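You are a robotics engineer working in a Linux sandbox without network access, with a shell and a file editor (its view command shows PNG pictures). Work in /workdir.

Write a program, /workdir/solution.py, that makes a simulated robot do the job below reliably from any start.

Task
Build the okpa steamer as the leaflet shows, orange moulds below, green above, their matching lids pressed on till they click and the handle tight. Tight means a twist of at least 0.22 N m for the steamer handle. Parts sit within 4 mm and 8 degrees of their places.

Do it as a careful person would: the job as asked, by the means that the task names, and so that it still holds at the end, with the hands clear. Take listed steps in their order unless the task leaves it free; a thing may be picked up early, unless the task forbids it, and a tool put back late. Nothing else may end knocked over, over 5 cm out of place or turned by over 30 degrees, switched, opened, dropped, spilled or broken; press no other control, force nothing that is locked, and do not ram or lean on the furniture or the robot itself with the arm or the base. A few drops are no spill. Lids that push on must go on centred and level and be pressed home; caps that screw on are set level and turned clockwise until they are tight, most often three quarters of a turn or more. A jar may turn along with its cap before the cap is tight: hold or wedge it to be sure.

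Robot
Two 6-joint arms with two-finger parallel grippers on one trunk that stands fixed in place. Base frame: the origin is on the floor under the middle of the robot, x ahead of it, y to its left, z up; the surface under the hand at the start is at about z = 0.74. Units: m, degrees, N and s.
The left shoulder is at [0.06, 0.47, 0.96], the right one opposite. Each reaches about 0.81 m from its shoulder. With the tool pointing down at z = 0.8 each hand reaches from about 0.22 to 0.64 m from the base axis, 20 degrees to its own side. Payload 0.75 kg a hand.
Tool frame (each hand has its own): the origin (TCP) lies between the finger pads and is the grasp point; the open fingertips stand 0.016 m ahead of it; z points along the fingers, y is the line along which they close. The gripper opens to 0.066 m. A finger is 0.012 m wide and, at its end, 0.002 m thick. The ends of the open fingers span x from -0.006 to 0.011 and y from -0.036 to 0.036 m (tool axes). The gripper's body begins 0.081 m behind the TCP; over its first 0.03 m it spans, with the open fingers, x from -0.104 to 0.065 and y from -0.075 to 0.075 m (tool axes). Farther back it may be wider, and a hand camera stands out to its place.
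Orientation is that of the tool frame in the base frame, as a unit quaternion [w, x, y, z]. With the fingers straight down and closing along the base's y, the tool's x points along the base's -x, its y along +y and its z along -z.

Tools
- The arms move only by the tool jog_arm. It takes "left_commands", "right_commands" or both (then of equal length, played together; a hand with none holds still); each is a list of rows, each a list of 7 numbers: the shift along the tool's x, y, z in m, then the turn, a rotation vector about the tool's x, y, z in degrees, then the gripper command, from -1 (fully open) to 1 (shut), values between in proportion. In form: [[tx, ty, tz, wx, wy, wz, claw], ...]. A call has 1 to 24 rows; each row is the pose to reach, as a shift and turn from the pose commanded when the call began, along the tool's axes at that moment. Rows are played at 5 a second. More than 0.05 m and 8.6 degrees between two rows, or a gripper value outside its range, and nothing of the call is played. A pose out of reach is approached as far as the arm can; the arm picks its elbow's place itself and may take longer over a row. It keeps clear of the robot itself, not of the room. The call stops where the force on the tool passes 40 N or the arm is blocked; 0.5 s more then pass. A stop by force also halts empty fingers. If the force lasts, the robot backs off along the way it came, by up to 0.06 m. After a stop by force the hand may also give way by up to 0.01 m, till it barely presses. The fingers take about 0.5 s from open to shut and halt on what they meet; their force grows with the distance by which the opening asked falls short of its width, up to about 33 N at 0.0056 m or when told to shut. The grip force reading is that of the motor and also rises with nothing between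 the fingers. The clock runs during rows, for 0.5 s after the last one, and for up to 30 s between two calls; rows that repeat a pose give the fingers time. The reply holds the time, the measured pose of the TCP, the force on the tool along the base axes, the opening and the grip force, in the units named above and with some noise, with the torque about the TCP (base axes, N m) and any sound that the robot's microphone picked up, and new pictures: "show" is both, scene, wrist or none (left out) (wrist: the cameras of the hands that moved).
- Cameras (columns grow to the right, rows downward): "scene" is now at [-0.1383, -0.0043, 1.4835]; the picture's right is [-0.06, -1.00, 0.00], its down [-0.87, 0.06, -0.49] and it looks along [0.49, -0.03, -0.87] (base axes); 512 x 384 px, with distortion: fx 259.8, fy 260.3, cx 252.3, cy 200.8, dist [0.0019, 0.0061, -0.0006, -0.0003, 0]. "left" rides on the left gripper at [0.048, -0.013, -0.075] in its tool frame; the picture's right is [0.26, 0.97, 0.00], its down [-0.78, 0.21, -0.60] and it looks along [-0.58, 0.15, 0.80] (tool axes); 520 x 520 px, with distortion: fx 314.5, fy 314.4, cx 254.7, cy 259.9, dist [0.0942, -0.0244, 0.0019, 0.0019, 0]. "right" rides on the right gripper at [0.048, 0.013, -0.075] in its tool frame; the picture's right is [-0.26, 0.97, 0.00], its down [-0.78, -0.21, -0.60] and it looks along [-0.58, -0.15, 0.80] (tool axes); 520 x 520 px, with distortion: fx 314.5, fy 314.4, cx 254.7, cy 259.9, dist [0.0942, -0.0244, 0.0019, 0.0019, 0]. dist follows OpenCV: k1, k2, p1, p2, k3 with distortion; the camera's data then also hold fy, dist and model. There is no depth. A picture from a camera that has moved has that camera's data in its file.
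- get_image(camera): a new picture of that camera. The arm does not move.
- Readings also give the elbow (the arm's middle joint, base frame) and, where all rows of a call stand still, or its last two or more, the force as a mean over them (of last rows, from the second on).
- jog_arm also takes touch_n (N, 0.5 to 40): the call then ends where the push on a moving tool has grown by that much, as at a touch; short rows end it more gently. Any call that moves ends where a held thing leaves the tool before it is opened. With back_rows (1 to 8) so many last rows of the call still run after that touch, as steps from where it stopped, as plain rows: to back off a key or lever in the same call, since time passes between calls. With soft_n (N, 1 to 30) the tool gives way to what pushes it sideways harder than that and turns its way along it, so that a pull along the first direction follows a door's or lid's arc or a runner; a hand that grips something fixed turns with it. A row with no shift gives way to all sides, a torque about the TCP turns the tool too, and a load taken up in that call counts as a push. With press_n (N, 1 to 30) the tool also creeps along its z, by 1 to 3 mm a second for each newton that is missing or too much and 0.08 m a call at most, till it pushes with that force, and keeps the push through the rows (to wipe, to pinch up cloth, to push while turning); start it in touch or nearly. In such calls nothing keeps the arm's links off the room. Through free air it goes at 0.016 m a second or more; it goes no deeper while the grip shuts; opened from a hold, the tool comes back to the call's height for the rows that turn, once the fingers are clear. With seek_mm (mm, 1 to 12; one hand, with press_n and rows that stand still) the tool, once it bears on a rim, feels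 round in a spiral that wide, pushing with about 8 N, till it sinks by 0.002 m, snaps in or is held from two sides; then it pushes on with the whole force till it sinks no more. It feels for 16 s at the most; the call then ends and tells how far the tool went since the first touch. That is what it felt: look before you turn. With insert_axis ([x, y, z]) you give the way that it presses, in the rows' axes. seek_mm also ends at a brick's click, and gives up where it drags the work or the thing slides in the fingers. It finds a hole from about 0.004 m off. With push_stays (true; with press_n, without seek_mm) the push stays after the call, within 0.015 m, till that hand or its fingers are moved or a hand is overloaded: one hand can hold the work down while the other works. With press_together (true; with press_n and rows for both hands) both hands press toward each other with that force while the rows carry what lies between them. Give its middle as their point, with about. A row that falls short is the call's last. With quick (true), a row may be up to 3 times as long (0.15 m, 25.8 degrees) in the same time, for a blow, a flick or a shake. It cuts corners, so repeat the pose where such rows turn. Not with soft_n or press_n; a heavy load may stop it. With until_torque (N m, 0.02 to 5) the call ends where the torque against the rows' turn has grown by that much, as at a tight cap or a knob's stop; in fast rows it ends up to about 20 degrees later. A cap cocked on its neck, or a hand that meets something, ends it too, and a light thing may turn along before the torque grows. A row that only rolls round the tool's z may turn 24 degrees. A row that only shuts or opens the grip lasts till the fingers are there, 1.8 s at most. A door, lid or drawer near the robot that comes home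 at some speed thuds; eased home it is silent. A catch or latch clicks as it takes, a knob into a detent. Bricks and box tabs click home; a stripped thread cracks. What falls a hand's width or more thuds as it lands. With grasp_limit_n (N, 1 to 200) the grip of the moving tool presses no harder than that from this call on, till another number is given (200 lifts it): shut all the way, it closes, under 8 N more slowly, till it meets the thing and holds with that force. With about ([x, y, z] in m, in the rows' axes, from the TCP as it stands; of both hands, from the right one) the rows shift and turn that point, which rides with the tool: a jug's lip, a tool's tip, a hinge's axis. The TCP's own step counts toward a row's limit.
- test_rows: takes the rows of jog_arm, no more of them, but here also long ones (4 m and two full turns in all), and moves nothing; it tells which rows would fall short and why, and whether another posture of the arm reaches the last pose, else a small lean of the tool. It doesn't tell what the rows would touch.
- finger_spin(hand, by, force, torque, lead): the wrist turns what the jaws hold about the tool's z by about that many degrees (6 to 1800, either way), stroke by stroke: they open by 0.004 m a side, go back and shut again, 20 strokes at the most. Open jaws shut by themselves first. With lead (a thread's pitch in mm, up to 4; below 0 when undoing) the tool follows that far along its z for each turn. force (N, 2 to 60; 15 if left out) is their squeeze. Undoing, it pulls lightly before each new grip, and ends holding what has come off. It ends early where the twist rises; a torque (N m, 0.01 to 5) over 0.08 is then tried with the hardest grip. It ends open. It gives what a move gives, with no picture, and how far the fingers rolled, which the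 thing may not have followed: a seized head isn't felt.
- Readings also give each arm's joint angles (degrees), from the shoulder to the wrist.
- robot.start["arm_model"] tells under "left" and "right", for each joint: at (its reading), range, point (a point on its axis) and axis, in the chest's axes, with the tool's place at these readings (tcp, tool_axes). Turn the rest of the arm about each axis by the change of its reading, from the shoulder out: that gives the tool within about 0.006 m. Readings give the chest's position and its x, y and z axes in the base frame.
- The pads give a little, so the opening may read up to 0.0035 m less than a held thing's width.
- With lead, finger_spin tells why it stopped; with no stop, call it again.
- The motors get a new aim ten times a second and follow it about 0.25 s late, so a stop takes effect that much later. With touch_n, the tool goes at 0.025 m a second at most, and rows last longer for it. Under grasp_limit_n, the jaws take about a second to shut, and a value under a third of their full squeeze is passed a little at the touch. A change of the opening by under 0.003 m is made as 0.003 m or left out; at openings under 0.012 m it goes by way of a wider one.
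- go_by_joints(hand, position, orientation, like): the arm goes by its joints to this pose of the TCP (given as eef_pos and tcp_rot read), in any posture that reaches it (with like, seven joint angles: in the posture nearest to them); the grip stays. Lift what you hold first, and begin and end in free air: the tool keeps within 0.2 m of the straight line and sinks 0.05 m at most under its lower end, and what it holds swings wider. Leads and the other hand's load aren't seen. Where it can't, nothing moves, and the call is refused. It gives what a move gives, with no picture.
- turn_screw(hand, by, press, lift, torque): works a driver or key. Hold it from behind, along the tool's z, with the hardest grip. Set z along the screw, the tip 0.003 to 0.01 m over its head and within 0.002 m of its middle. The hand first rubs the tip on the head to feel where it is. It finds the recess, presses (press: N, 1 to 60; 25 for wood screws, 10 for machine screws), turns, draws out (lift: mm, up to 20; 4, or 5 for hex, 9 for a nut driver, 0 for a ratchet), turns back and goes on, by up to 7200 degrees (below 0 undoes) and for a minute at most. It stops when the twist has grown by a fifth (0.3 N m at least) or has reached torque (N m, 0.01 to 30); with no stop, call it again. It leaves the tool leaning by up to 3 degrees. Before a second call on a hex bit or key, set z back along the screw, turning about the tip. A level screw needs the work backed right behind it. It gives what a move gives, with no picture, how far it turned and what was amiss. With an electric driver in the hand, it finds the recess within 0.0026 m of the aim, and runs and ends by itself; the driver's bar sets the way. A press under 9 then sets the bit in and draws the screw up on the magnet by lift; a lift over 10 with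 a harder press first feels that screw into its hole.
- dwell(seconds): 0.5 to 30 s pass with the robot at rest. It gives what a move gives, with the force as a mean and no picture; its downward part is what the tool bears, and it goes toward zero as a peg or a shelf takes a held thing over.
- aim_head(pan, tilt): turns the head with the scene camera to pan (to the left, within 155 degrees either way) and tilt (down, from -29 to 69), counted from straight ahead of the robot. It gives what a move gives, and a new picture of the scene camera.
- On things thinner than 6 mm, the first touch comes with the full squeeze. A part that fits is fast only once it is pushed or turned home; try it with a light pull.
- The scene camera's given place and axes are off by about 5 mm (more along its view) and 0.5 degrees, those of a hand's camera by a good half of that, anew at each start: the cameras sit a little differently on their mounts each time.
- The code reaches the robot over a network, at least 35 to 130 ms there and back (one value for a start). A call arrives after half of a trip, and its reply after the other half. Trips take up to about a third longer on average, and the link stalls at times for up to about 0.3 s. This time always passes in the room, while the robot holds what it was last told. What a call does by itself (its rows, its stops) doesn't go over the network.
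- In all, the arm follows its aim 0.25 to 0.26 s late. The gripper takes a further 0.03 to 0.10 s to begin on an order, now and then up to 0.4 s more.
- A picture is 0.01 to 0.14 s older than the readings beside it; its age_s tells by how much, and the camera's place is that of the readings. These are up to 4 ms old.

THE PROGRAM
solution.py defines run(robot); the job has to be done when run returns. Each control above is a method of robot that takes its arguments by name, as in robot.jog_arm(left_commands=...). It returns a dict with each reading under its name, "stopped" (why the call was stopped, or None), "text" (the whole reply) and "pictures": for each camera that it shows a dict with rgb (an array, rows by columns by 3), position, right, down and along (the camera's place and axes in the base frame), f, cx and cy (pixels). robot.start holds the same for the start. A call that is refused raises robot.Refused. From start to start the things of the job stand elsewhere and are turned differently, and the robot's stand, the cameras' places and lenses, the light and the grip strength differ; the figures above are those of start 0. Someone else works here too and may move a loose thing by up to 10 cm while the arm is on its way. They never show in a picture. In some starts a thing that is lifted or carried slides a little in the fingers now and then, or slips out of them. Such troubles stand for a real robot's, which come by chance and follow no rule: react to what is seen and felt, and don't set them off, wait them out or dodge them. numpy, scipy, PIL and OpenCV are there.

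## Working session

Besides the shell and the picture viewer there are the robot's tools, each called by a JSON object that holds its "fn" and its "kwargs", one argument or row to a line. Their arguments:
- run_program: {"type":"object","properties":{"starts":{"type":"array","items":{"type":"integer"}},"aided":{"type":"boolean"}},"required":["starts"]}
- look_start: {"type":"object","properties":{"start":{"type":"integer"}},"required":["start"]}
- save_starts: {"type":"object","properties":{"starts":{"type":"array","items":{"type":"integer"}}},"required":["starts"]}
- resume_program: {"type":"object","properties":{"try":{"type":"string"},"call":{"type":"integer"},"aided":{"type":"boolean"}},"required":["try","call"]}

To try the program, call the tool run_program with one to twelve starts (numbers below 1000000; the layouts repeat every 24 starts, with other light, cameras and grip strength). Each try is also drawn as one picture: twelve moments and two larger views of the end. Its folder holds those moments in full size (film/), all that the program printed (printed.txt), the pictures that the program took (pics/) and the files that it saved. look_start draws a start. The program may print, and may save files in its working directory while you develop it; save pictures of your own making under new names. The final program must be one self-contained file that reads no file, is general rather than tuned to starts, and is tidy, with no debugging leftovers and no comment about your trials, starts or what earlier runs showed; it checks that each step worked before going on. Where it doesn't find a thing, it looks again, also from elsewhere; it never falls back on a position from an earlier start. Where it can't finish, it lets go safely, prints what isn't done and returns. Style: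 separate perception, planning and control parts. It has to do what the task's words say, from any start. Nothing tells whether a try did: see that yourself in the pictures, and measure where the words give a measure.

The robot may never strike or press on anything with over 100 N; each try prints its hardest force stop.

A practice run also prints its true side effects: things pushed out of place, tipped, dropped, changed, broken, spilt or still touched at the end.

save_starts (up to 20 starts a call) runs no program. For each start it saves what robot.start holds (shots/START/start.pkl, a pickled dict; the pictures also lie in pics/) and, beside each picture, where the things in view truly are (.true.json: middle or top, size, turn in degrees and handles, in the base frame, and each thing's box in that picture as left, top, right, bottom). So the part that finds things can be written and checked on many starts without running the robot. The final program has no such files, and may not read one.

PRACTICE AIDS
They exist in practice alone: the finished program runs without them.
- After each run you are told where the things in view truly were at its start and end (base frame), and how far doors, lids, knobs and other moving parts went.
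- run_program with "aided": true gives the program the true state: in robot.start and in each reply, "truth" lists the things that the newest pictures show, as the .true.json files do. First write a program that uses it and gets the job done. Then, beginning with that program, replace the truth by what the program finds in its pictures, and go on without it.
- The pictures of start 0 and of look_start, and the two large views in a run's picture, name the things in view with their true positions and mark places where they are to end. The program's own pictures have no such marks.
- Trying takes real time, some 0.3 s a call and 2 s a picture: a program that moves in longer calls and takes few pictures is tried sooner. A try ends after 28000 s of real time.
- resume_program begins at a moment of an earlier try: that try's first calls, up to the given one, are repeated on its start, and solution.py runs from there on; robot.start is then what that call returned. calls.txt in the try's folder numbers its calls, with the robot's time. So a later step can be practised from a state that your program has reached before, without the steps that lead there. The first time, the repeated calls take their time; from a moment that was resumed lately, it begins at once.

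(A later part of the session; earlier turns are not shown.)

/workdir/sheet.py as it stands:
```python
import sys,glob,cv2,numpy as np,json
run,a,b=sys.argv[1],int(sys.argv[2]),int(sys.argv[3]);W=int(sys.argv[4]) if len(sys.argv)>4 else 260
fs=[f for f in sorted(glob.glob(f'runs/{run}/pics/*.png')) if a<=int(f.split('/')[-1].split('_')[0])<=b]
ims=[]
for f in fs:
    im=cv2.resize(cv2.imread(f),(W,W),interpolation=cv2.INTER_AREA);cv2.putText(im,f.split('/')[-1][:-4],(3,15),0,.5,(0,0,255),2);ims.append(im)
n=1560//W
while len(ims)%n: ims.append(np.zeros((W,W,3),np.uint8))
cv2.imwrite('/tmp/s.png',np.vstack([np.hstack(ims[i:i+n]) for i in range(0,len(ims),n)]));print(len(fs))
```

{"fn": "run_program", "kwargs": {
  "starts": [312,313,315,316,317,318,320,322,323,324,334,335],
  "aided": false
}}

```text
start 312: the program ran to its end; ended at 1913 s after 929 calls; force stops 0; side effects: none; picture: runs/034_start312/film.png
truly, at the start (base frame, m): steamer foot middle [0.456, -0.049, 0.815], turned -93.0 degrees; steamer tier middle [0.504, 0.328, 0.761], turned -169.0 degrees; orange mould middle [0.285, 0.379, 0.773], turned -35.0 degrees; orange mould middle [0.318, 0.26, 0.773], turned -177.0 degrees; orange mould middle [0.285, 0.151, 0.773], turned 104.0 degrees; steamer tier middle [0.49, -0.473, 0.761], turned -4.0 degrees; green mould middle [0.336, -0.443, 0.773], turned -91.0 degrees; green mould middle [0.279, -0.354, 0.773], turned 153.0 degrees; green mould middle [0.474, -0.206, 0.773], turned -160.0 degrees; spacer tube middle [0.596, 0.038, 0.765], turned 161.0 degrees; orange lid middle [0.59, 0.137, 0.761], turned -173.0 degrees; orange lid middle [0.484, 0.146, 0.761], turned -92.0 degrees; orange lid middle [0.398, 0.104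, 0.758], turned -21.0 degrees; green lid middle [0.293, -0.122, 0.752], turned -126.0 degrees; green lid middle [0.288, 0.02, 0.752], turned 66.0 degrees; green lid middle [0.661, -0.206, 0.752], turned -21.0 degrees
truly, at the end (base frame, m): steamer foot middle [0.457, -0.053, 0.815], turned -114.0 degrees; steamer tier middle [0.456, -0.054, 0.861], turned 64.0 degrees; orange mould middle [0.506, -0.018, 0.779], turned 66.0 degrees; orange mould middle [0.404, -0.029, 0.779], turned 125.0 degrees; steamer tier middle [0.457, -0.053, 0.786], turned 65.0 degrees; green mould middle [0.402, -0.027, 0.854], turned -75.0 degrees; green mould middle [0.46, -0.114, 0.854], turned 35.0 degrees; green mould middle [0.505, -0.019, 0.854], turned -178.0 degrees; orange lid middle [0.506, -0.018, 0.809], turned 139.0 degrees; orange lid middle [0.404, -0.029, 0.809], turned -114.0 degrees; green lid middle [0.46, -0.114, 0.884], turned -168.0 degrees; green lid middle [0.402, -0.027, 0.884], turned 28.0 degrees; green lid middle [0.505, -0.019, 0.884], turned -21.0 degrees; steamer handle middle [0.457, -0.053, 0.908], turned 166.0 degrees; upper tier board middle [0.435, -0.335, 0.744], turned -90.0 degrees; lower tier board middle [0.443, 0.255, 0.744], turned -92.0 degrees
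The steamer is built and its handle is tight.

start 313: the program ran to its end; ended at 2143 s after 1040 calls; force stops 0; side effects: none; picture: runs/034_start313/film.png
truly, at the start (base frame, m): steamer foot middle [0.515, 0.1, 0.815], turned -79.0 degrees; steamer tier middle [0.548, 0.529, 0.761], turned -77.0 degrees; orange mould middle [0.362, 0.62, 0.764], turned 144.0 degrees; orange mould middle [0.355, 0.465, 0.773], turned 139.0 degrees; orange mould middle [0.425, 0.275, 0.773], turned 129.0 degrees; steamer tier middle [0.613, -0.289, 0.761], turned 132.0 degrees; green mould middle [0.408, -0.38, 0.764], turned -27.0 degrees; green mould middle [0.308, -0.2, 0.77], turned -148.0 degrees; green mould middle [0.333, -0.085, 0.773], turned -67.0 degrees; spacer tube middle [0.686, 0.18, 0.765], turned 62.0 degrees; orange lid middle [0.616, 0.374, 0.761], turned -12.0 degrees; orange lid middle [0.649, 0.27, 0.759], turned -162.0 degrees; orange lid middle [0.319, 0.243, 0.758], turned 113.0 degrees; green lid middle [0.462, -0.064, 0.761], turned -168.0 degrees; green lid middle [0.363, 0.155, 0.752], turned -94.0 degrees; green lid middle [0.338, 0.024, 0.752], turned 1.0 degrees
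truly, at the end (base frame, m): steamer foot middle [0.511, 0.102, 0.815], turned -79.0 degrees; steamer tier middle [0.51, 0.102, 0.786], turned -69.0 degrees; orange mould middle [0.566, 0.125, 0.779], turned -175.0 degrees; orange mould middle [0.502, 0.043, 0.779], turned -35.0 degrees; orange mould middle [0.464, 0.14, 0.779], turned 144.0 degrees; steamer tier middle [0.511, 0.102, 0.861], turned 172.0 degrees; green mould middle [0.502, 0.043, 0.854], turned -90.0 degrees; green mould middle [0.566, 0.124, 0.854], turned -117.0 degrees; green mould middle [0.464, 0.138, 0.854], turned -119.0 degrees; orange lid middle [0.464, 0.14, 0.809], turned -36.0 degrees; green lid middle [0.566, 0.124, 0.884], turned 179.0 degrees; green lid middle [0.464, 0.138, 0.884], turned -119.0 degrees; green lid middle [0.502, 0.043, 0.884], turned 24.0 degrees; steamer handle middle [0.511, 0.102, 0.908], turned 179.0 degrees; lower tier board middle [0.472, 0.396, 0.744], turned -88.0 degrees; upper tier board middle [0.485, -0.185, 0.744], turned -90.0 degrees
The steamer is built and its handle is tight.

start 315: the program ran to its end; ended at 2108 s after 1029 calls; force stops 0; side effects: none; picture: runs/034_start315/film.png
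truly, at the start (base frame, m): steamer foot middle [0.509, 0.075, 0.815], turned -5.0 degrees; steamer tier middle [0.507, 0.488, 0.761], turned 73.0 degrees; orange mould middle [0.29, 0.55, 0.764], turned -83.0 degrees; orange mould middle [0.307, 0.367, 0.773], turned -90.0 degrees; orange mould middle [0.582, 0.225, 0.773], turned -156.0 degrees; steamer tier middle [0.528, -0.271, 0.761], turned -88.0 degrees; green mould middle [0.331, -0.459, 0.764], turned -174.0 degrees; green mould middle [0.335, -0.249, 0.773], turned -88.0 degrees; green mould middle [0.333, -0.161, 0.773], turned -88.0 degrees; spacer tube middle [0.502, 0.3, 0.774], turned 134.0 degrees; orange lid middle [0.308, 0.015, 0.752], turned -70.0 degrees; orange lid middle [0.311, 0.285, 0.761], turned -158.0 degrees; orange lid middle [0.32, 0.11, 0.752], turned 136.0 degrees; green lid middle [0.615, -0.111, 0.761], turned 52.0 degrees; green lid middle [0.297, -0.081, 0.757], turned -76.0 degrees; green lid middle [0.459, -0.123, 0.761], turned 105.0 degrees
truly, at the end (base frame, m): steamer foot middle [0.494, 0.088, 0.815], turned -14.0 degrees; steamer tier middle [0.494, 0.088, 0.786], turned 39.0 degrees; orange mould middle [0.456, 0.134, 0.779], turned -80.0 degrees; orange mould middle [0.472, 0.031, 0.779], turned -134.0 degrees; steamer tier middle [0.494, 0.088, 0.861], turned 38.0 degrees; green mould middle [0.472, 0.032, 0.854], turned 83.0 degrees; green mould middle [0.456, 0.136, 0.854], turned 82.0 degrees; green mould middle [0.553, 0.096, 0.854], turned -32.0 degrees; orange lid middle [0.456, 0.134, 0.809], turned 175.0 degrees; orange lid middle [0.472, 0.031, 0.809], turned 148.0 degrees; green lid middle [0.472, 0.032, 0.884], turned 70.0 degrees; green lid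 middle [0.456, 0.136, 0.884], turned -70.0 degrees; green lid middle [0.553, 0.096, 0.884], turned 78.0 degrees; steamer handle middle [0.494, 0.088, 0.908], turned 149.0 degrees; lower tier board middle [0.435, 0.355, 0.744], turned -90.0 degrees; upper tier board middle [0.463, -0.233, 0.744], turned -88.0 degrees
The steamer is built and its handle is tight.

start 316: the program ran to its end; ended at 2084 s after 1046 calls; force stops 0; side effects: none; picture: runs/034_start316/film.png
truly, at the start (base frame, m): steamer foot middle [0.557, 0.062, 0.815], turned -102.0 degrees; steamer tier middle [0.553, 0.392, 0.761], turned 0.0 degrees; orange mould middle [0.343, 0.202, 0.768], turned 0.0 degrees; orange mould middle [0.396, 0.585, 0.764], turned -61.0 degrees; orange mould middle [0.363, 0.47, 0.773], turned -152.0 degrees; steamer tier middle [0.6, -0.311, 0.761], turned -24.0 degrees; green mould middle [0.373, -0.392, 0.77], turned -96.0 degrees; green mould middle [0.321, -0.25, 0.773], turned 147.0 degrees; green mould middle [0.299, -0.144, 0.77], turned 59.0 degrees; spacer tube middle [0.37, 0.346, 0.774], turned 82.0 degrees; orange lid middle [0.647, 0.22, 0.757], turned 176.0 degrees; orange lid middle [0.538, 0.234, 0.761], turned -59.0 degrees; orange lid middle [0.426, 0.231, 0.761], turned 67.0 degrees; green lid middle [0.377, 0.073, 0.752], turned 144.0 degrees; green lid middle [0.527, -0.088, 0.758], turned 98.0 degrees; green lid middle [0.429, -0.302, 0.761], turned 0.0 degrees
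truly, at the end (base frame, m): steamer foot middle [0.543, 0.087, 0.815], turned -119.0 degrees; steamer tier middle [0.543, 0.087, 0.786], turned 33.0 degrees; orange mould middle [0.516, 0.034, 0.779], turned -40.0 degrees; orange mould middle [0.51, 0.137, 0.779], turned -149.0 degrees; steamer tier middle [0.543, 0.086, 0.861], turned -89.0 degrees; green mould middle [0.511, 0.137, 0.854], turned 24.0 degrees; green mould middle [0.515, 0.033, 0.854], turned -83.0 degrees; green mould middle [0.603, 0.088, 0.854], turned 168.0 degrees; orange lid middle [0.51, 0.137, 0.809], turned -106.0 degrees; orange lid middle [0.516, 0.034, 0.809], turned 174.0 degrees; green lid middle [0.603, 0.088, 0.884], turned 59.0 degrees; green lid middle [0.515, 0.033, 0.884], turned 67.0 degrees; green lid middle [0.511, 0.137, 0.884], turned -98.0 degrees; steamer handle middle [0.543, 0.087, 0.908], turned -135.0 degrees; lower tier board middle [0.472, 0.358, 0.744], turned -93.0 degrees; upper tier board middle [0.478, -0.239, 0.744], turned -89.0 degrees
The steamer is built and its handle is tight.

start 317: the program ran to its end; ended at 1876 s after 919 calls; force stops 0; side effects: none; picture: runs/034_start317/film.png
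truly, at the start (base frame, m): steamer foot middle [0.494, 0.027, 0.815], turned 96.0 degrees; steamer tier middle [0.546, 0.443, 0.761], turned 180.0 degrees; orange mould middle [0.327, 0.458, 0.77], turned -45.0 degrees; orange mould middle [0.323, 0.07, 0.764], turned -2.0 degrees; orange mould middle [0.347, 0.306, 0.773], turned -57.0 degrees; steamer tier middle [0.67, -0.352, 0.761], turned -54.0 degrees; green mould middle [0.371, -0.441, 0.773], turned -16.0 degrees; green mould middle [0.393, -0.314, 0.773], turned -83.0 degrees; green mould middle [0.329, -0.204, 0.77], turned -168.0 degrees; spacer tube middle [0.412, 0.479, 0.765], turned -171.0 degrees; orange lid middle [0.617, 0.176, 0.761], turned 9.0 degrees; orange lid middle [0.529, 0.197, 0.761], turned -90.0 degrees; orange lid middle [0.443, 0.197, 0.761], turned -90.0 degrees; green lid middle [0.568, -0.177, 0.761], turned -80.0 degrees; green lid middle [0.316, -0.077, 0.752], turned 99.0 degrees; green lid middle [0.465, -0.185, 0.761], turned -83.0 degrees
truly, at the end (base frame, m): steamer foot middle [0.484, 0.039, 0.815], turned 92.0 degrees; steamer tier middle [0.484, 0.039, 0.786], turned 146.0 degrees; orange mould middle [0.451, -0.011, 0.779], turned -28.0 degrees; orange mould middle [0.458, 0.093, 0.779], turned -62.0 degrees; steamer tier middle [0.484, 0.039, 0.861], turned 26.0 degrees; green mould middle [0.459, 0.093, 0.854], turned -177.0 degrees; green mould middle [0.45, -0.011, 0.854], turned -72.0 degrees; green mould middle [0.543, 0.034, 0.854], turned -97.0 degrees; orange lid middle [0.451, -0.011, 0.809], turned -110.0 degrees; orange lid middle [0.458, 0.093, 0.809], turned -95.0 degrees; green lid middle [0.45, -0.011, 0.884], turned -58.0 degrees; green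 lid middle [0.459, 0.093, 0.884], turned 121.0 degrees; green lid middle [0.543, 0.034, 0.884], turned -165.0 degrees; steamer handle middle [0.484, 0.039, 0.908], turned 139.0 degrees; lower tier board middle [0.485, 0.305, 0.744], turned -90.0 degrees; upper tier board middle [0.519, -0.287, 0.744], turned -83.0 degrees
The steamer is built and its handle is tight.

start 318: the program ran to its end; ended at 1948 s after 990 calls; force stops 0; side effects: none; picture: runs/034_start318/film.png
truly, at the start (base frame, m): steamer foot middle [0.469, -0.016, 0.815], turned -80.0 degrees; steamer tier middle [0.491, 0.363, 0.761], turned -77.0 degrees; orange mould middle [0.314, 0.418, 0.768], turned -7.0 degrees; orange mould middle [0.287, 0.295, 0.773], turned -67.0 degrees; orange mould middle [0.283, 0.208, 0.773], turned -23.0 degrees; steamer tier middle [0.455, -0.433, 0.761], turned -89.0 degrees; green mould middle [0.29, -0.502, 0.764], turned -140.0 degrees; green mould middle [0.422, -0.224, 0.773], turned -31.0 degrees; green mould middle [0.297, -0.111, 0.764], turned 164.0 degrees; spacer tube middle [0.289, 0.073, 0.765], turned -148.0 degrees; orange lid middle [0.597, 0.153, 0.761], turned 6.0 degrees; orange lid middle [0.45, 0.141, 0.761], turned -24.0 degrees; orange lid middle [0.305, -0.019, 0.752], turned -144.0 degrees; green lid middle [0.562, -0.215, 0.761], turned 94.0 degrees; green lid middle [0.338, -0.234, 0.761], turned -170.0 degrees; green lid middle [0.662, -0.132, 0.752], turned 138.0 degrees
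truly, at the end (base frame, m): steamer foot middle [0.471, -0.011, 0.815], turned -87.0 degrees; steamer tier middle [0.471, -0.011, 0.786], turned -101.0 degrees; orange mould middle [0.432, -0.058, 0.779], turned 123.0 degrees; orange mould middle [0.451, 0.045, 0.779], turned -41.0 degrees; steamer tier middle [0.471, -0.011, 0.861], turned -100.0 degrees; green mould middle [0.531, -0.022, 0.854], turned 142.0 degrees; green mould middle [0.432, -0.056, 0.854], turned -20.0 degrees; green mould middle [0.45, 0.045, 0.854], turned -165.0 degrees; orange lid middle [0.451, 0.045, 0.809], turned -32.0 degrees; orange lid middle [0.432, -0.058, 0.809], turned 176.0 degrees; green lid middle [0.45, 0.045, 0.884], turned 117.0 degrees; green lid middle [0.432, -0.056, 0.884], turned -169.0 degrees; green lid middle [0.531, -0.022, 0.884], turned 154.0 degrees; steamer handle middle [0.471, -0.011, 0.908], turned 156.0 degrees; upper tier board middle [0.435, -0.335, 0.744], turned -90.0 degrees; lower tier board middle [0.435, 0.255, 0.744], turned -90.0 degrees
The steamer is built and its handle is tight.

start 320: the program ran to its end; ended at 2185 s after 1038 calls; force stops 0; side effects: none; picture: runs/034_start320/film.png
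truly, at the start (base frame, m): steamer foot middle [0.525, 0.135, 0.815], turned -88.0 degrees; steamer tier middle [0.394, 0.574, 0.759], turned 11.0 degrees; orange mould middle [0.316, 0.315, 0.77], turned -125.0 degrees; orange mould middle [0.364, 0.417, 0.773], turned -88.0 degrees; orange mould middle [0.432, 0.292, 0.773], turned -41.0 degrees; steamer tier middle [0.58, -0.284, 0.761], turned 133.0 degrees; green mould middle [0.377, -0.383, 0.764], turned 172.0 degrees; green mould middle [0.449, -0.085, 0.773], turned -97.0 degrees; green mould middle [0.362, -0.136, 0.773], turned 97.0 degrees; spacer tube middle [0.551, 0.416, 0.774], turned 167.0 degrees; orange lid middle [0.657, 0.285, 0.761], turned 3.0 degrees; orange lid middle [0.571, 0.318, 0.761], turned -28.0 degrees; orange lid middle [0.379, 0.086, 0.752], turned 73.0 degrees; green lid middle [0.65, -0.024, 0.756], turned -18.0 degrees; green lid middle [0.39, -0.27, 0.761], turned 177.0 degrees; green lid middle [0.353, -0.03, 0.757], turned 107.0 degrees
truly, at the end (base frame, m): steamer foot middle [0.518, 0.135, 0.815], turned -96.0 degrees; steamer tier middle [0.518, 0.136, 0.786], turned -179.0 degrees; orange mould middle [0.52, 0.076, 0.779], turned 89.0 degrees; orange mould middle [0.466, 0.165, 0.779], turned -142.0 degrees; orange mould middle [0.569, 0.167, 0.779], turned -103.0 degrees; steamer tier middle [0.518, 0.135, 0.861], turned -179.0 degrees; green mould middle [0.52, 0.075, 0.854], turned -41.0 degrees; green mould middle [0.465, 0.165, 0.854], turned -62.0 degrees; green mould middle [0.57, 0.165, 0.854], turned 99.0 degrees; orange lid middle [0.466, 0.165, 0.809], turned -68.0 degrees; green lid middle [0.57, 0.165, 0.884], turned 85.0 degrees; green lid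 middle [0.52, 0.075, 0.884], turned -55.0 degrees; green lid middle [0.465, 0.165, 0.884], turned 123.0 degrees; steamer handle middle [0.518, 0.135, 0.908], turned -161.0 degrees; lower tier board middle [0.492, 0.408, 0.744], turned -88.0 degrees; upper tier board middle [0.485, -0.185, 0.744], turned -90.0 degrees
The steamer is built and its handle is tight.

start 322: the program ran to its end; ended at 2097 s after 1000 calls; force stops 0; side effects: none; picture: runs/034_start322/film.png
truly, at the start (base frame, m): steamer foot middle [0.511, 0.042, 0.815], turned -92.0 degrees; steamer tier middle [0.501, 0.483, 0.761], turned -125.0 degrees; orange mould middle [0.324, 0.51, 0.768], turned 168.0 degrees; orange mould middle [0.297, 0.36, 0.773], turned -91.0 degrees; orange mould middle [0.298, 0.246, 0.773], turned -21.0 degrees; steamer tier middle [0.536, -0.275, 0.761], turned 178.0 degrees; green mould middle [0.338, -0.39, 0.77], turned -58.0 degrees; green mould middle [0.277, -0.046, 0.764], turned -169.0 degrees; green mould middle [0.372, -0.032, 0.764], turned 176.0 degrees; spacer tube middle [0.294, 0.052, 0.765], turned 61.0 degrees; orange lid middle [0.576, 0.211, 0.761], turned -48.0 degrees; orange lid middle [0.333, 0.13, 0.752], turned 48.0 degrees; orange lid middle [0.445, 0.211, 0.761], turned 105.0 degrees; green lid middle [0.565, -0.133, 0.761], turned -91.0 degrees; green lid middle [0.47, -0.114, 0.761], turned 138.0 degrees; green lid middle [0.335, -0.243, 0.761], turned 130.0 degrees
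truly, at the end (base frame, m): steamer foot middle [0.501, 0.053, 0.815], turned -131.0 degrees; steamer tier middle [0.501, 0.053, 0.786], turned -110.0 degrees; orange mould middle [0.456, 0.015, 0.779], turned 7.0 degrees; orange mould middle [0.491, 0.112, 0.779], turned -80.0 degrees; steamer tier middle [0.501, 0.053, 0.861], turned -111.0 degrees; green mould middle [0.454, 0.015, 0.854], turned 23.0 degrees; green mould middle [0.492, 0.111, 0.854], turned 177.0 degrees; green mould middle [0.558, 0.031, 0.854], turned 126.0 degrees; orange lid middle [0.456, 0.015, 0.809], turned 21.0 degrees; orange lid middle [0.491, 0.112, 0.809], turned 64.0 degrees; green lid middle [0.558, 0.031, 0.884], turned 177.0 degrees; green lid middle [0.454, 0.015, 0.884], turned 114.0 degrees; green lid middle [0.492, 0.111, 0.884], turned -72.0 degrees; steamer handle middle [0.501, 0.053, 0.908], turned -171.0 degrees; lower tier board middle [0.425, 0.346, 0.744], turned -91.0 degrees; upper tier board middle [0.433, -0.239, 0.744], turned -91.0 degrees
The steamer is built and its handle is tight.

start 323: the program ran to its end; ended at 2173 s after 1098 calls; force stops 0; side effects: none; picture: runs/034_start323/film.png
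truly, at the start (base frame, m): steamer foot middle [0.564, 0.022, 0.815], turned -69.0 degrees; steamer tier middle [0.582, 0.41, 0.761], turned -177.0 degrees; orange mould middle [0.303, 0.418, 0.769], turned 68.0 degrees; orange mould middle [0.4, 0.37, 0.773], turned -106.0 degrees; orange mould middle [0.331, 0.27, 0.773], turned 146.0 degrees; steamer tier middle [0.617, -0.34, 0.761], turned 160.0 degrees; green mould middle [0.437, -0.396, 0.773], turned 92.0 degrees; green mould middle [0.374, -0.275, 0.773], turned -14.0 degrees; green mould middle [0.392, -0.191, 0.773], turned -96.0 degrees; spacer tube middle [0.678, 0.193, 0.765], turned -137.0 degrees; orange lid middle [0.606, 0.252, 0.761], turned 71.0 degrees; orange lid middle [0.374, 0.158, 0.759], turned 165.0 degrees; orange lid middle [0.353, 0.058, 0.752], turned -26.0 degrees; green lid middle [0.317, -0.034, 0.752], turned -178.0 degrees; green lid middle [0.697, -0.162, 0.759], turned -47.0 degrees; green lid middle [0.481, -0.168, 0.761], turned -96.0 degrees
truly, at the end (base frame, m): steamer foot middle [0.553, 0.038, 0.815], turned -83.0 degrees; steamer tier middle [0.553, 0.038, 0.786], turned -152.0 degrees; orange mould middle [0.493, 0.039, 0.779], turned -88.0 degrees; orange mould middle [0.585, 0.089, 0.779], turned -72.0 degrees; steamer tier middle [0.554, 0.038, 0.861], turned 89.0 degrees; green mould middle [0.584, -0.014, 0.854], turned -33.0 degrees; green mould middle [0.494, 0.039, 0.854], turned 61.0 degrees; green mould middle [0.585, 0.089, 0.854], turned -103.0 degrees; orange lid middle [0.493, 0.039, 0.809], turned 35.0 degrees; orange lid middle [0.585, 0.089, 0.809], turned -177.0 degrees; green lid middle [0.585, 0.089, 0.884], turned -130.0 degrees;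 green lid middle [0.584, -0.014, 0.884], turned -48.0 degrees; green lid middle [0.494, 0.039, 0.884], turned -46.0 degrees; steamer handle middle [0.553, 0.038, 0.908], turned 119.0 degrees; lower tier board middle [0.485, 0.306, 0.744], turned -90.0 degrees; upper tier board middle [0.512, -0.279, 0.744], turned -96.0 degrees
The steamer is built and its handle is tight.

start 324: the program ran to its end; ended at 1572 s after 632 calls; force stops 0; side effects: none; picture: runs/034_start324/film.png
truly, at the start (base frame, m): steamer foot middle [0.456, 0.057, 0.815], turned -86.0 degrees; steamer tier middle [0.53, 0.401, 0.761], turned -177.0 degrees; orange mould middle [0.332, 0.506, 0.77], turned -46.0 degrees; orange mould middle [0.336, 0.363, 0.773], turned 1.0 degrees; orange mould middle [0.307, 0.279, 0.773], turned -90.0 degrees; steamer tier middle [0.531, -0.359, 0.761], turned 23.0 degrees; green mould middle [0.336, -0.365, 0.773], turned 58.0 degrees; green mould middle [0.258, -0.225, 0.77], turned -12.0 degrees; green mould middle [0.3, -0.11, 0.773], turned -80.0 degrees; spacer tube middle [0.606, 0.121, 0.765], turned 121.0 degrees; orange lid middle [0.565, 0.247, 0.761], turned -90.0 degrees; orange lid middle [0.384, 0.207, 0.759], turned 100.0 degrees; orange lid middle [0.307, 0.104, 0.752], turned 49.0 degrees; green lid middle [0.64, -0.026, 0.752], turned -22.0 degrees; green lid middle [0.532, -0.097, 0.761], turned 128.0 degrees; green lid middle [0.312, -0.021, 0.752], turned -173.0 degrees
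truly, at the end (base frame, m): steamer foot middle [0.456, 0.058, 0.815], turned -86.0 degrees; steamer tier middle [0.456, 0.059, 0.786], turned 164.0 degrees; orange mould middle [0.439, 0.001, 0.779], turned -133.0 degrees; orange mould middle [0.415, 0.101, 0.779], turned -67.0 degrees; steamer tier middle [0.456, 0.058, 0.861], turned 166.0 degrees; green mould middle [0.413, 0.101, 0.854], turned -113.0 degrees; green mould middle [0.441, 0.001, 0.854], turned 132.0 degrees; green mould middle [0.515, 0.075, 0.854], turned -62.0 degrees; orange lid middle [0.415, 0.101, 0.809], turned -122.0 degrees; orange lid middle [0.439, 0.001, 0.809], turned 90.0 degrees; green lid middle [0.413, 0.101, 0.884], turned 12.0 degrees; green lid middle [0.441, 0.001, 0.884], turned 152.0 degrees; green lid middle [0.515, 0.075, 0.884], turned 171.0 degrees; steamer handle middle [0.474, 0.071, 0.879], turned 8.0 degrees; lower tier board middle [0.435, 0.355, 0.744], turned -90.0 degrees; upper tier board middle [0.437, -0.236, 0.744], turned -88.0 degrees
Stopped because the steamer is not where it was.  Not built in: nothing.  The handle is not tight.

start 334: the program ran to its end; ended at 2156 s after 995 calls; force stops 0; side effects: none; picture: runs/034_start334/film.png
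truly, at the start (base frame, m): steamer foot middle [0.472, 0.128, 0.815], turned -90.0 degrees; steamer tier middle [0.508, 0.532, 0.761], turned 139.0 degrees; orange mould middle [0.326, 0.564, 0.769], turned 178.0 degrees; orange mould middle [0.318, 0.378, 0.773], turned 49.0 degrees; orange mould middle [0.319, 0.255, 0.77], turned -82.0 degrees; steamer tier middle [0.586, -0.248, 0.761], turned 168.0 degrees; green mould middle [0.313, -0.421, 0.764], turned 163.0 degrees; green mould middle [0.289, -0.188, 0.773], turned 157.0 degrees; green mould middle [0.313, -0.002, 0.769], turned 151.0 degrees; spacer tube middle [0.257, 0.573, 0.765], turned -97.0 degrees; orange lid middle [0.612, 0.178, 0.752], turned -12.0 degrees; orange lid middle [0.599, 0.286, 0.761], turned 51.0 degrees; orange lid middle [0.312, 0.094, 0.752], turned 21.0 degrees; green lid middle [0.612, -0.073, 0.758], turned -137.0 degrees; green lid middle [0.447, -0.057, 0.761], turned 133.0 degrees; green lid middle [0.326, 0.184, 0.752], turned -117.0 degrees
truly, at the end (base frame, m): steamer foot middle [0.456, 0.152, 0.815], turned -110.0 degrees; steamer tier middle [0.457, 0.152, 0.786], turned 9.0 degrees; orange mould middle [0.447, 0.211, 0.779], turned 9.0 degrees; orange mould middle [0.411, 0.114, 0.779], turned -111.0 degrees; steamer tier middle [0.456, 0.152, 0.861], turned -111.0 degrees; green mould middle [0.409, 0.114, 0.854], turned 25.0 degrees; green mould middle [0.512, 0.13, 0.854], turned -156.0 degrees; green mould middle [0.448, 0.211, 0.854], turned 162.0 degrees; orange lid middle [0.411, 0.114, 0.809], turned -29.0 degrees; orange lid middle [0.447, 0.211, 0.809], turned 8.0 degrees; green lid middle [0.409, 0.114, 0.884], turned -154.0 degrees; green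 lid middle [0.448, 0.211, 0.884], turned 139.0 degrees; green lid middle [0.512, 0.13, 0.884], turned -127.0 degrees; steamer handle middle [0.456, 0.152, 0.908], turned -155.0 degrees; lower tier board middle [0.451, 0.405, 0.744], turned -91.0 degrees; upper tier board middle [0.436, -0.159, 0.744], turned -91.0 degrees
The steamer is built and its handle is tight.

start 335: the program ran to its end; ended at 2387 s after 1171 calls; force stops 0; side effects: none; picture: runs/034_start335/film.png
truly, at the start (base frame, m): steamer foot middle [0.512, 0.03, 0.815], turned -88.0 degrees; steamer tier middle [0.562, 0.398, 0.761], turned -88.0 degrees; orange mould middle [0.307, 0.417, 0.77], turned -142.0 degrees; orange mould middle [0.35, 0.179, 0.773], turned 98.0 degrees; orange mould middle [0.343, 0.069, 0.764], turned -15.0 degrees; steamer tier middle [0.574, -0.388, 0.761], turned -99.0 degrees; green mould middle [0.375, -0.512, 0.764], turned -63.0 degrees; green mould middle [0.309, -0.322, 0.77], turned 2.0 degrees; green mould middle [0.384, -0.189, 0.773], turned 12.0 degrees; spacer tube middle [0.417, 0.312, 0.774], turned -165.0 degrees; orange lid middle [0.648, 0.226, 0.761], turned -133.0 degrees; orange lid middle [0.529, 0.197, 0.761], turned -90.0 degrees; orange lid middle [0.403, 0.412, 0.761], turned 6.0 degrees; green lid middle [0.746, -0.224, 0.752], turned -57.0 degrees; green lid middle [0.36, -0.057, 0.752], turned 38.0 degrees; green lid middle [0.562, -0.139, 0.759], turned 34.0 degrees
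truly, at the end (base frame, m): steamer foot middle [0.488, 0.057, 0.815], turned -106.0 degrees; steamer tier middle [0.487, 0.057, 0.786], turned 146.0 degrees; orange mould middle [0.46, 0.111, 0.779], turned 31.0 degrees; orange mould middle [0.453, 0.007, 0.779], turned -57.0 degrees; steamer tier middle [0.488, 0.056, 0.861], turned 26.0 degrees; green mould middle [0.463, 0.11, 0.854], turned 137.0 degrees; green mould middle [0.548, 0.051, 0.854], turned 166.0 degrees; green mould middle [0.454, 0.006, 0.854], turned -25.0 degrees; orange lid middle [0.453, 0.007, 0.809], turned -162.0 degrees; orange lid middle [0.46, 0.111, 0.809], turned -136.0 degrees; green lid middle [0.548, 0.051, 0.884], turned 98.0 degrees; green lid middle [0.463, 0.11, 0.884], turned 30.0 degrees; green lid middle [0.454, 0.006, 0.884], turned -9.0 degrees; steamer handle middle [0.488, 0.057, 0.908], turned 141.0 degrees; lower tier board middle [0.485, 0.305, 0.744], turned -90.0 degrees; upper tier board middle [0.485, -0.285, 0.744], turned -90.0 degrees
The steamer is built and its handle is tight.
```

```bash
cd /workdir; cmp solution.py final_v2.py && echo same; ls runs/034_start324/pics/*.png | xargs -n1 basename | tail -90 | tr '\n' ' ' | sed 's/.png//g; s/_left/L/g; s/_right/R/g; s/_scene/S/g'; echo; awk '$1>=500' runs/034_start324/calls.txt | tr '\n' ';' | sed 's/jog_arm//g; s/ s ;/;/g'
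```

```text
same
383L 387L 387R 390L 390R 401L 401R 403R 409R 415L 415R 419L 419R 429L 429R 432R 437R 443L 443R 446L 446R 456L 456R 459R 465R 469L 469R 472L 472R 483L 483R 488L 493L 498L 498R 503L 503R 514L 514R 517R 522R 529L 529R 531L 531R 543L 543R 545L 548L 550R 554R 557L 579L 583L 586R 589R 592L 599L 603L 603R 606L 606R 617L 617R 620L 620R 625L 627L 630L 630R 636L 638L 641L 641R 646L 648L 651L 651R 657L 659L 662L 662R 667L 669L 672L 672R 678L 680L 683L 683R 
500 1171.7;501 1172.6;502 1173.4;503 1191.6;504 1194.5;505 1195.3;506 1198.1;507 1199.5;508 1201.8;509 1203.1;510 1204.3;511 1205.7;512 1206.6;513 1207.6;514 1208.5;515 1209.5;516 1210.8;517 1211.7;518 1212.7;519 1213.8;520 1215.0;521 1215.8;522 1217.0;523 1218.0;524 1220.3;525 1225.8;526 1227.6;527 1228.4;528 1234.6;529 1236.2;530 1237.0;531 1243.3;532 1244.2;533 1245.0;534 1251.2;535 1252.2;536 1252.9;537 1260.5;538 1265.0;539 1265.8;540 1268.2;541 1269.6;542 1270.8;543 1272.2;544 1273.3;545 1275.1;546 1275.8;547 1282.8;548 1287.4;549 1292.0;550 1292.7;551 1295.7;552 1296.8;553 1297.5;554 1300.3;555 1301.4;556 1303.0;557 1304.1;558 1305.3;559 1306.5;560 1307.3;561 1308.2;562 1310.6;563 1311.7;564 1320.3;565 1323.2;566 1324.0;567 1326.3;568 1328.8;569 1334.3;570 1336.3;571 1337.1;572 1342.2;573 1342.9;574 1359.0;575 1360.1;576 1360.9;577 1363.5;578 1366.2;579 1371.7;580 1373.4;581 1374.2;582 1379.5;583 1380.2;584 1399.4;585 1400.6;586 1401.4;587 1403.6;588 1406.4;589 1411.8;590 1413.5;591 1414.3;592 1419.3;593 1420.1;594 1437.2;595 1438.4;596 1439.1;597 1441.4;598 1444.0;599 1449.4;600 1452.8;601 1453.5;602 1458.7;603 1459.5;604 1475.6;605 1476.8;606 1477.5;607 1479.8;608 1482.4;609 1487.8;610 1490.4;611 1491.1;612 1496.2;613 1496.9;614 1508.8;615 1509.8;616 1510.5;617 1512.8;618 1515.8;619 1521.4;620 1523.4;621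 1524.2;622 1529.3;623 1530.1;624 1546.4;625 1547.8;626 1548.5;627 1550.8;628 1553.5;629 1559.0;630 1564.3;631 1566.7;632 1572.1;
```

{"fn": "save_starts", "kwargs": {
  "starts": [324]
}}

```text
shots/324: start.pkl, pics/000_scene.true.json, pics/000_right.true.json, pics/000_left.true.json
```

```bash
cd /workdir; cmp solution.py final_v2.py && echo same; ls runs/034_start324; cat runs/034_start324/printed.txt | tail -20; sed -n '540,600p' runs/034_start324/calls.txt | cut -c1-220
```

```text
same
calls.txt
film
film.png
pics
printed.txt
solution.py
Stopped because the steamer is not where it was.  Not built in: nothing.  The handle is not tight.
540 1268.2 s jog_arm
541 1269.6 s jog_arm
542 1270.8 s jog_arm
543 1272.2 s jog_arm
544 1273.3 s jog_arm
545 1275.1 s jog_arm
546 1275.8 s jog_arm
547 1282.8 s jog_arm
548 1287.4 s jog_arm
549 1292.0 s jog_arm
550 1292.7 s jog_arm
551 1295.7 s jog_arm
552 1296.8 s jog_arm
553 1297.5 s jog_arm
554 1300.3 s jog_arm
555 1301.4 s jog_arm
556 1303.0 s jog_arm
557 1304.1 s jog_arm
558 1305.3 s jog_arm
559 1306.5 s jog_arm
560 1307.3 s jog_arm
561 1308.2 s jog_arm
562 1310.6 s jog_arm
563 1311.7 s jog_arm
564 1320.3 s jog_arm
565 1323.2 s jog_arm
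566 1324.0 s jog_arm
567 1326.3 s jog_arm
568 1328.8 s jog_arm
569 1334.3 s jog_arm
570 1336.3 s jog_arm
571 1337.1 s jog_arm
572 1342.2 s jog_arm
573 1342.9 s jog_arm
574 1359.0 s jog_arm
575 1360.1 s jog_arm
576 1360.9 s jog_arm
577 1363.5 s jog_arm
578 1366.2 s jog_arm
579 1371.7 s jog_arm
580 1373.4 s jog_arm
581 1374.2 s jog_arm
582 1379.5 s jog_arm
583 1380.2 s jog_arm
584 1399.4 s jog_arm
585 1400.6 s jog_arm
586 1401.4 s jog_arm
587 1403.6 s jog_arm
588 1406.4 s jog_arm
589 1411.8 s jog_arm
590 1413.5 s jog_arm
591 1414.3 s jog_arm
592 1419.3 s jog_arm
593 1420.1 s jog_arm
594 1437.2 s jog_arm
595 1438.4 s jog_arm
596 1439.1 s jog_arm
597 1441.4 s jog_arm
598 1444.0 s jog_arm
599 1449.4 s jog_arm
600 1452.8 s jog_arm
```

```bash
cd /workdir; export OMP_NUM_THREADS=1 OPENBLAS_NUM_THREADS=1; python sheet.py 034_start324 585 630 390; ls runs/034_start324/pics | grep png | tail -60 | tr '\n' ' '
```

```text
16
483_right.png 488_left.png 493_left.png 498_left.png 498_right.png 503_left.png 503_right.png 514_left.png 514_right.png 517_right.png 522_right.png 529_left.png 529_right.png 531_left.png 531_right.png 543_left.png 543_right.png 545_left.png 548_left.png 550_right.png 554_right.png 557_left.png 579_left.png 583_left.png 586_right.png 589_right.png 592_left.png 599_left.png 603_left.png 603_right.png 606_left.png 606_right.png 617_left.png 617_right.png 620_left.png 620_right.png 625_left.png 627_left.png 630_left.png 630_right.png 636_left.png 638_left.png 641_left.png 641_right.png 646_left.png 648_left.png 651_left.png 651_right.png 657_left.png 659_left.png 662_left.png 662_right.png 667_left.png 669_left.png 672_left.png 672_right.png 678_left.png 680_left.png 683_left.png 683_right.png 
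```

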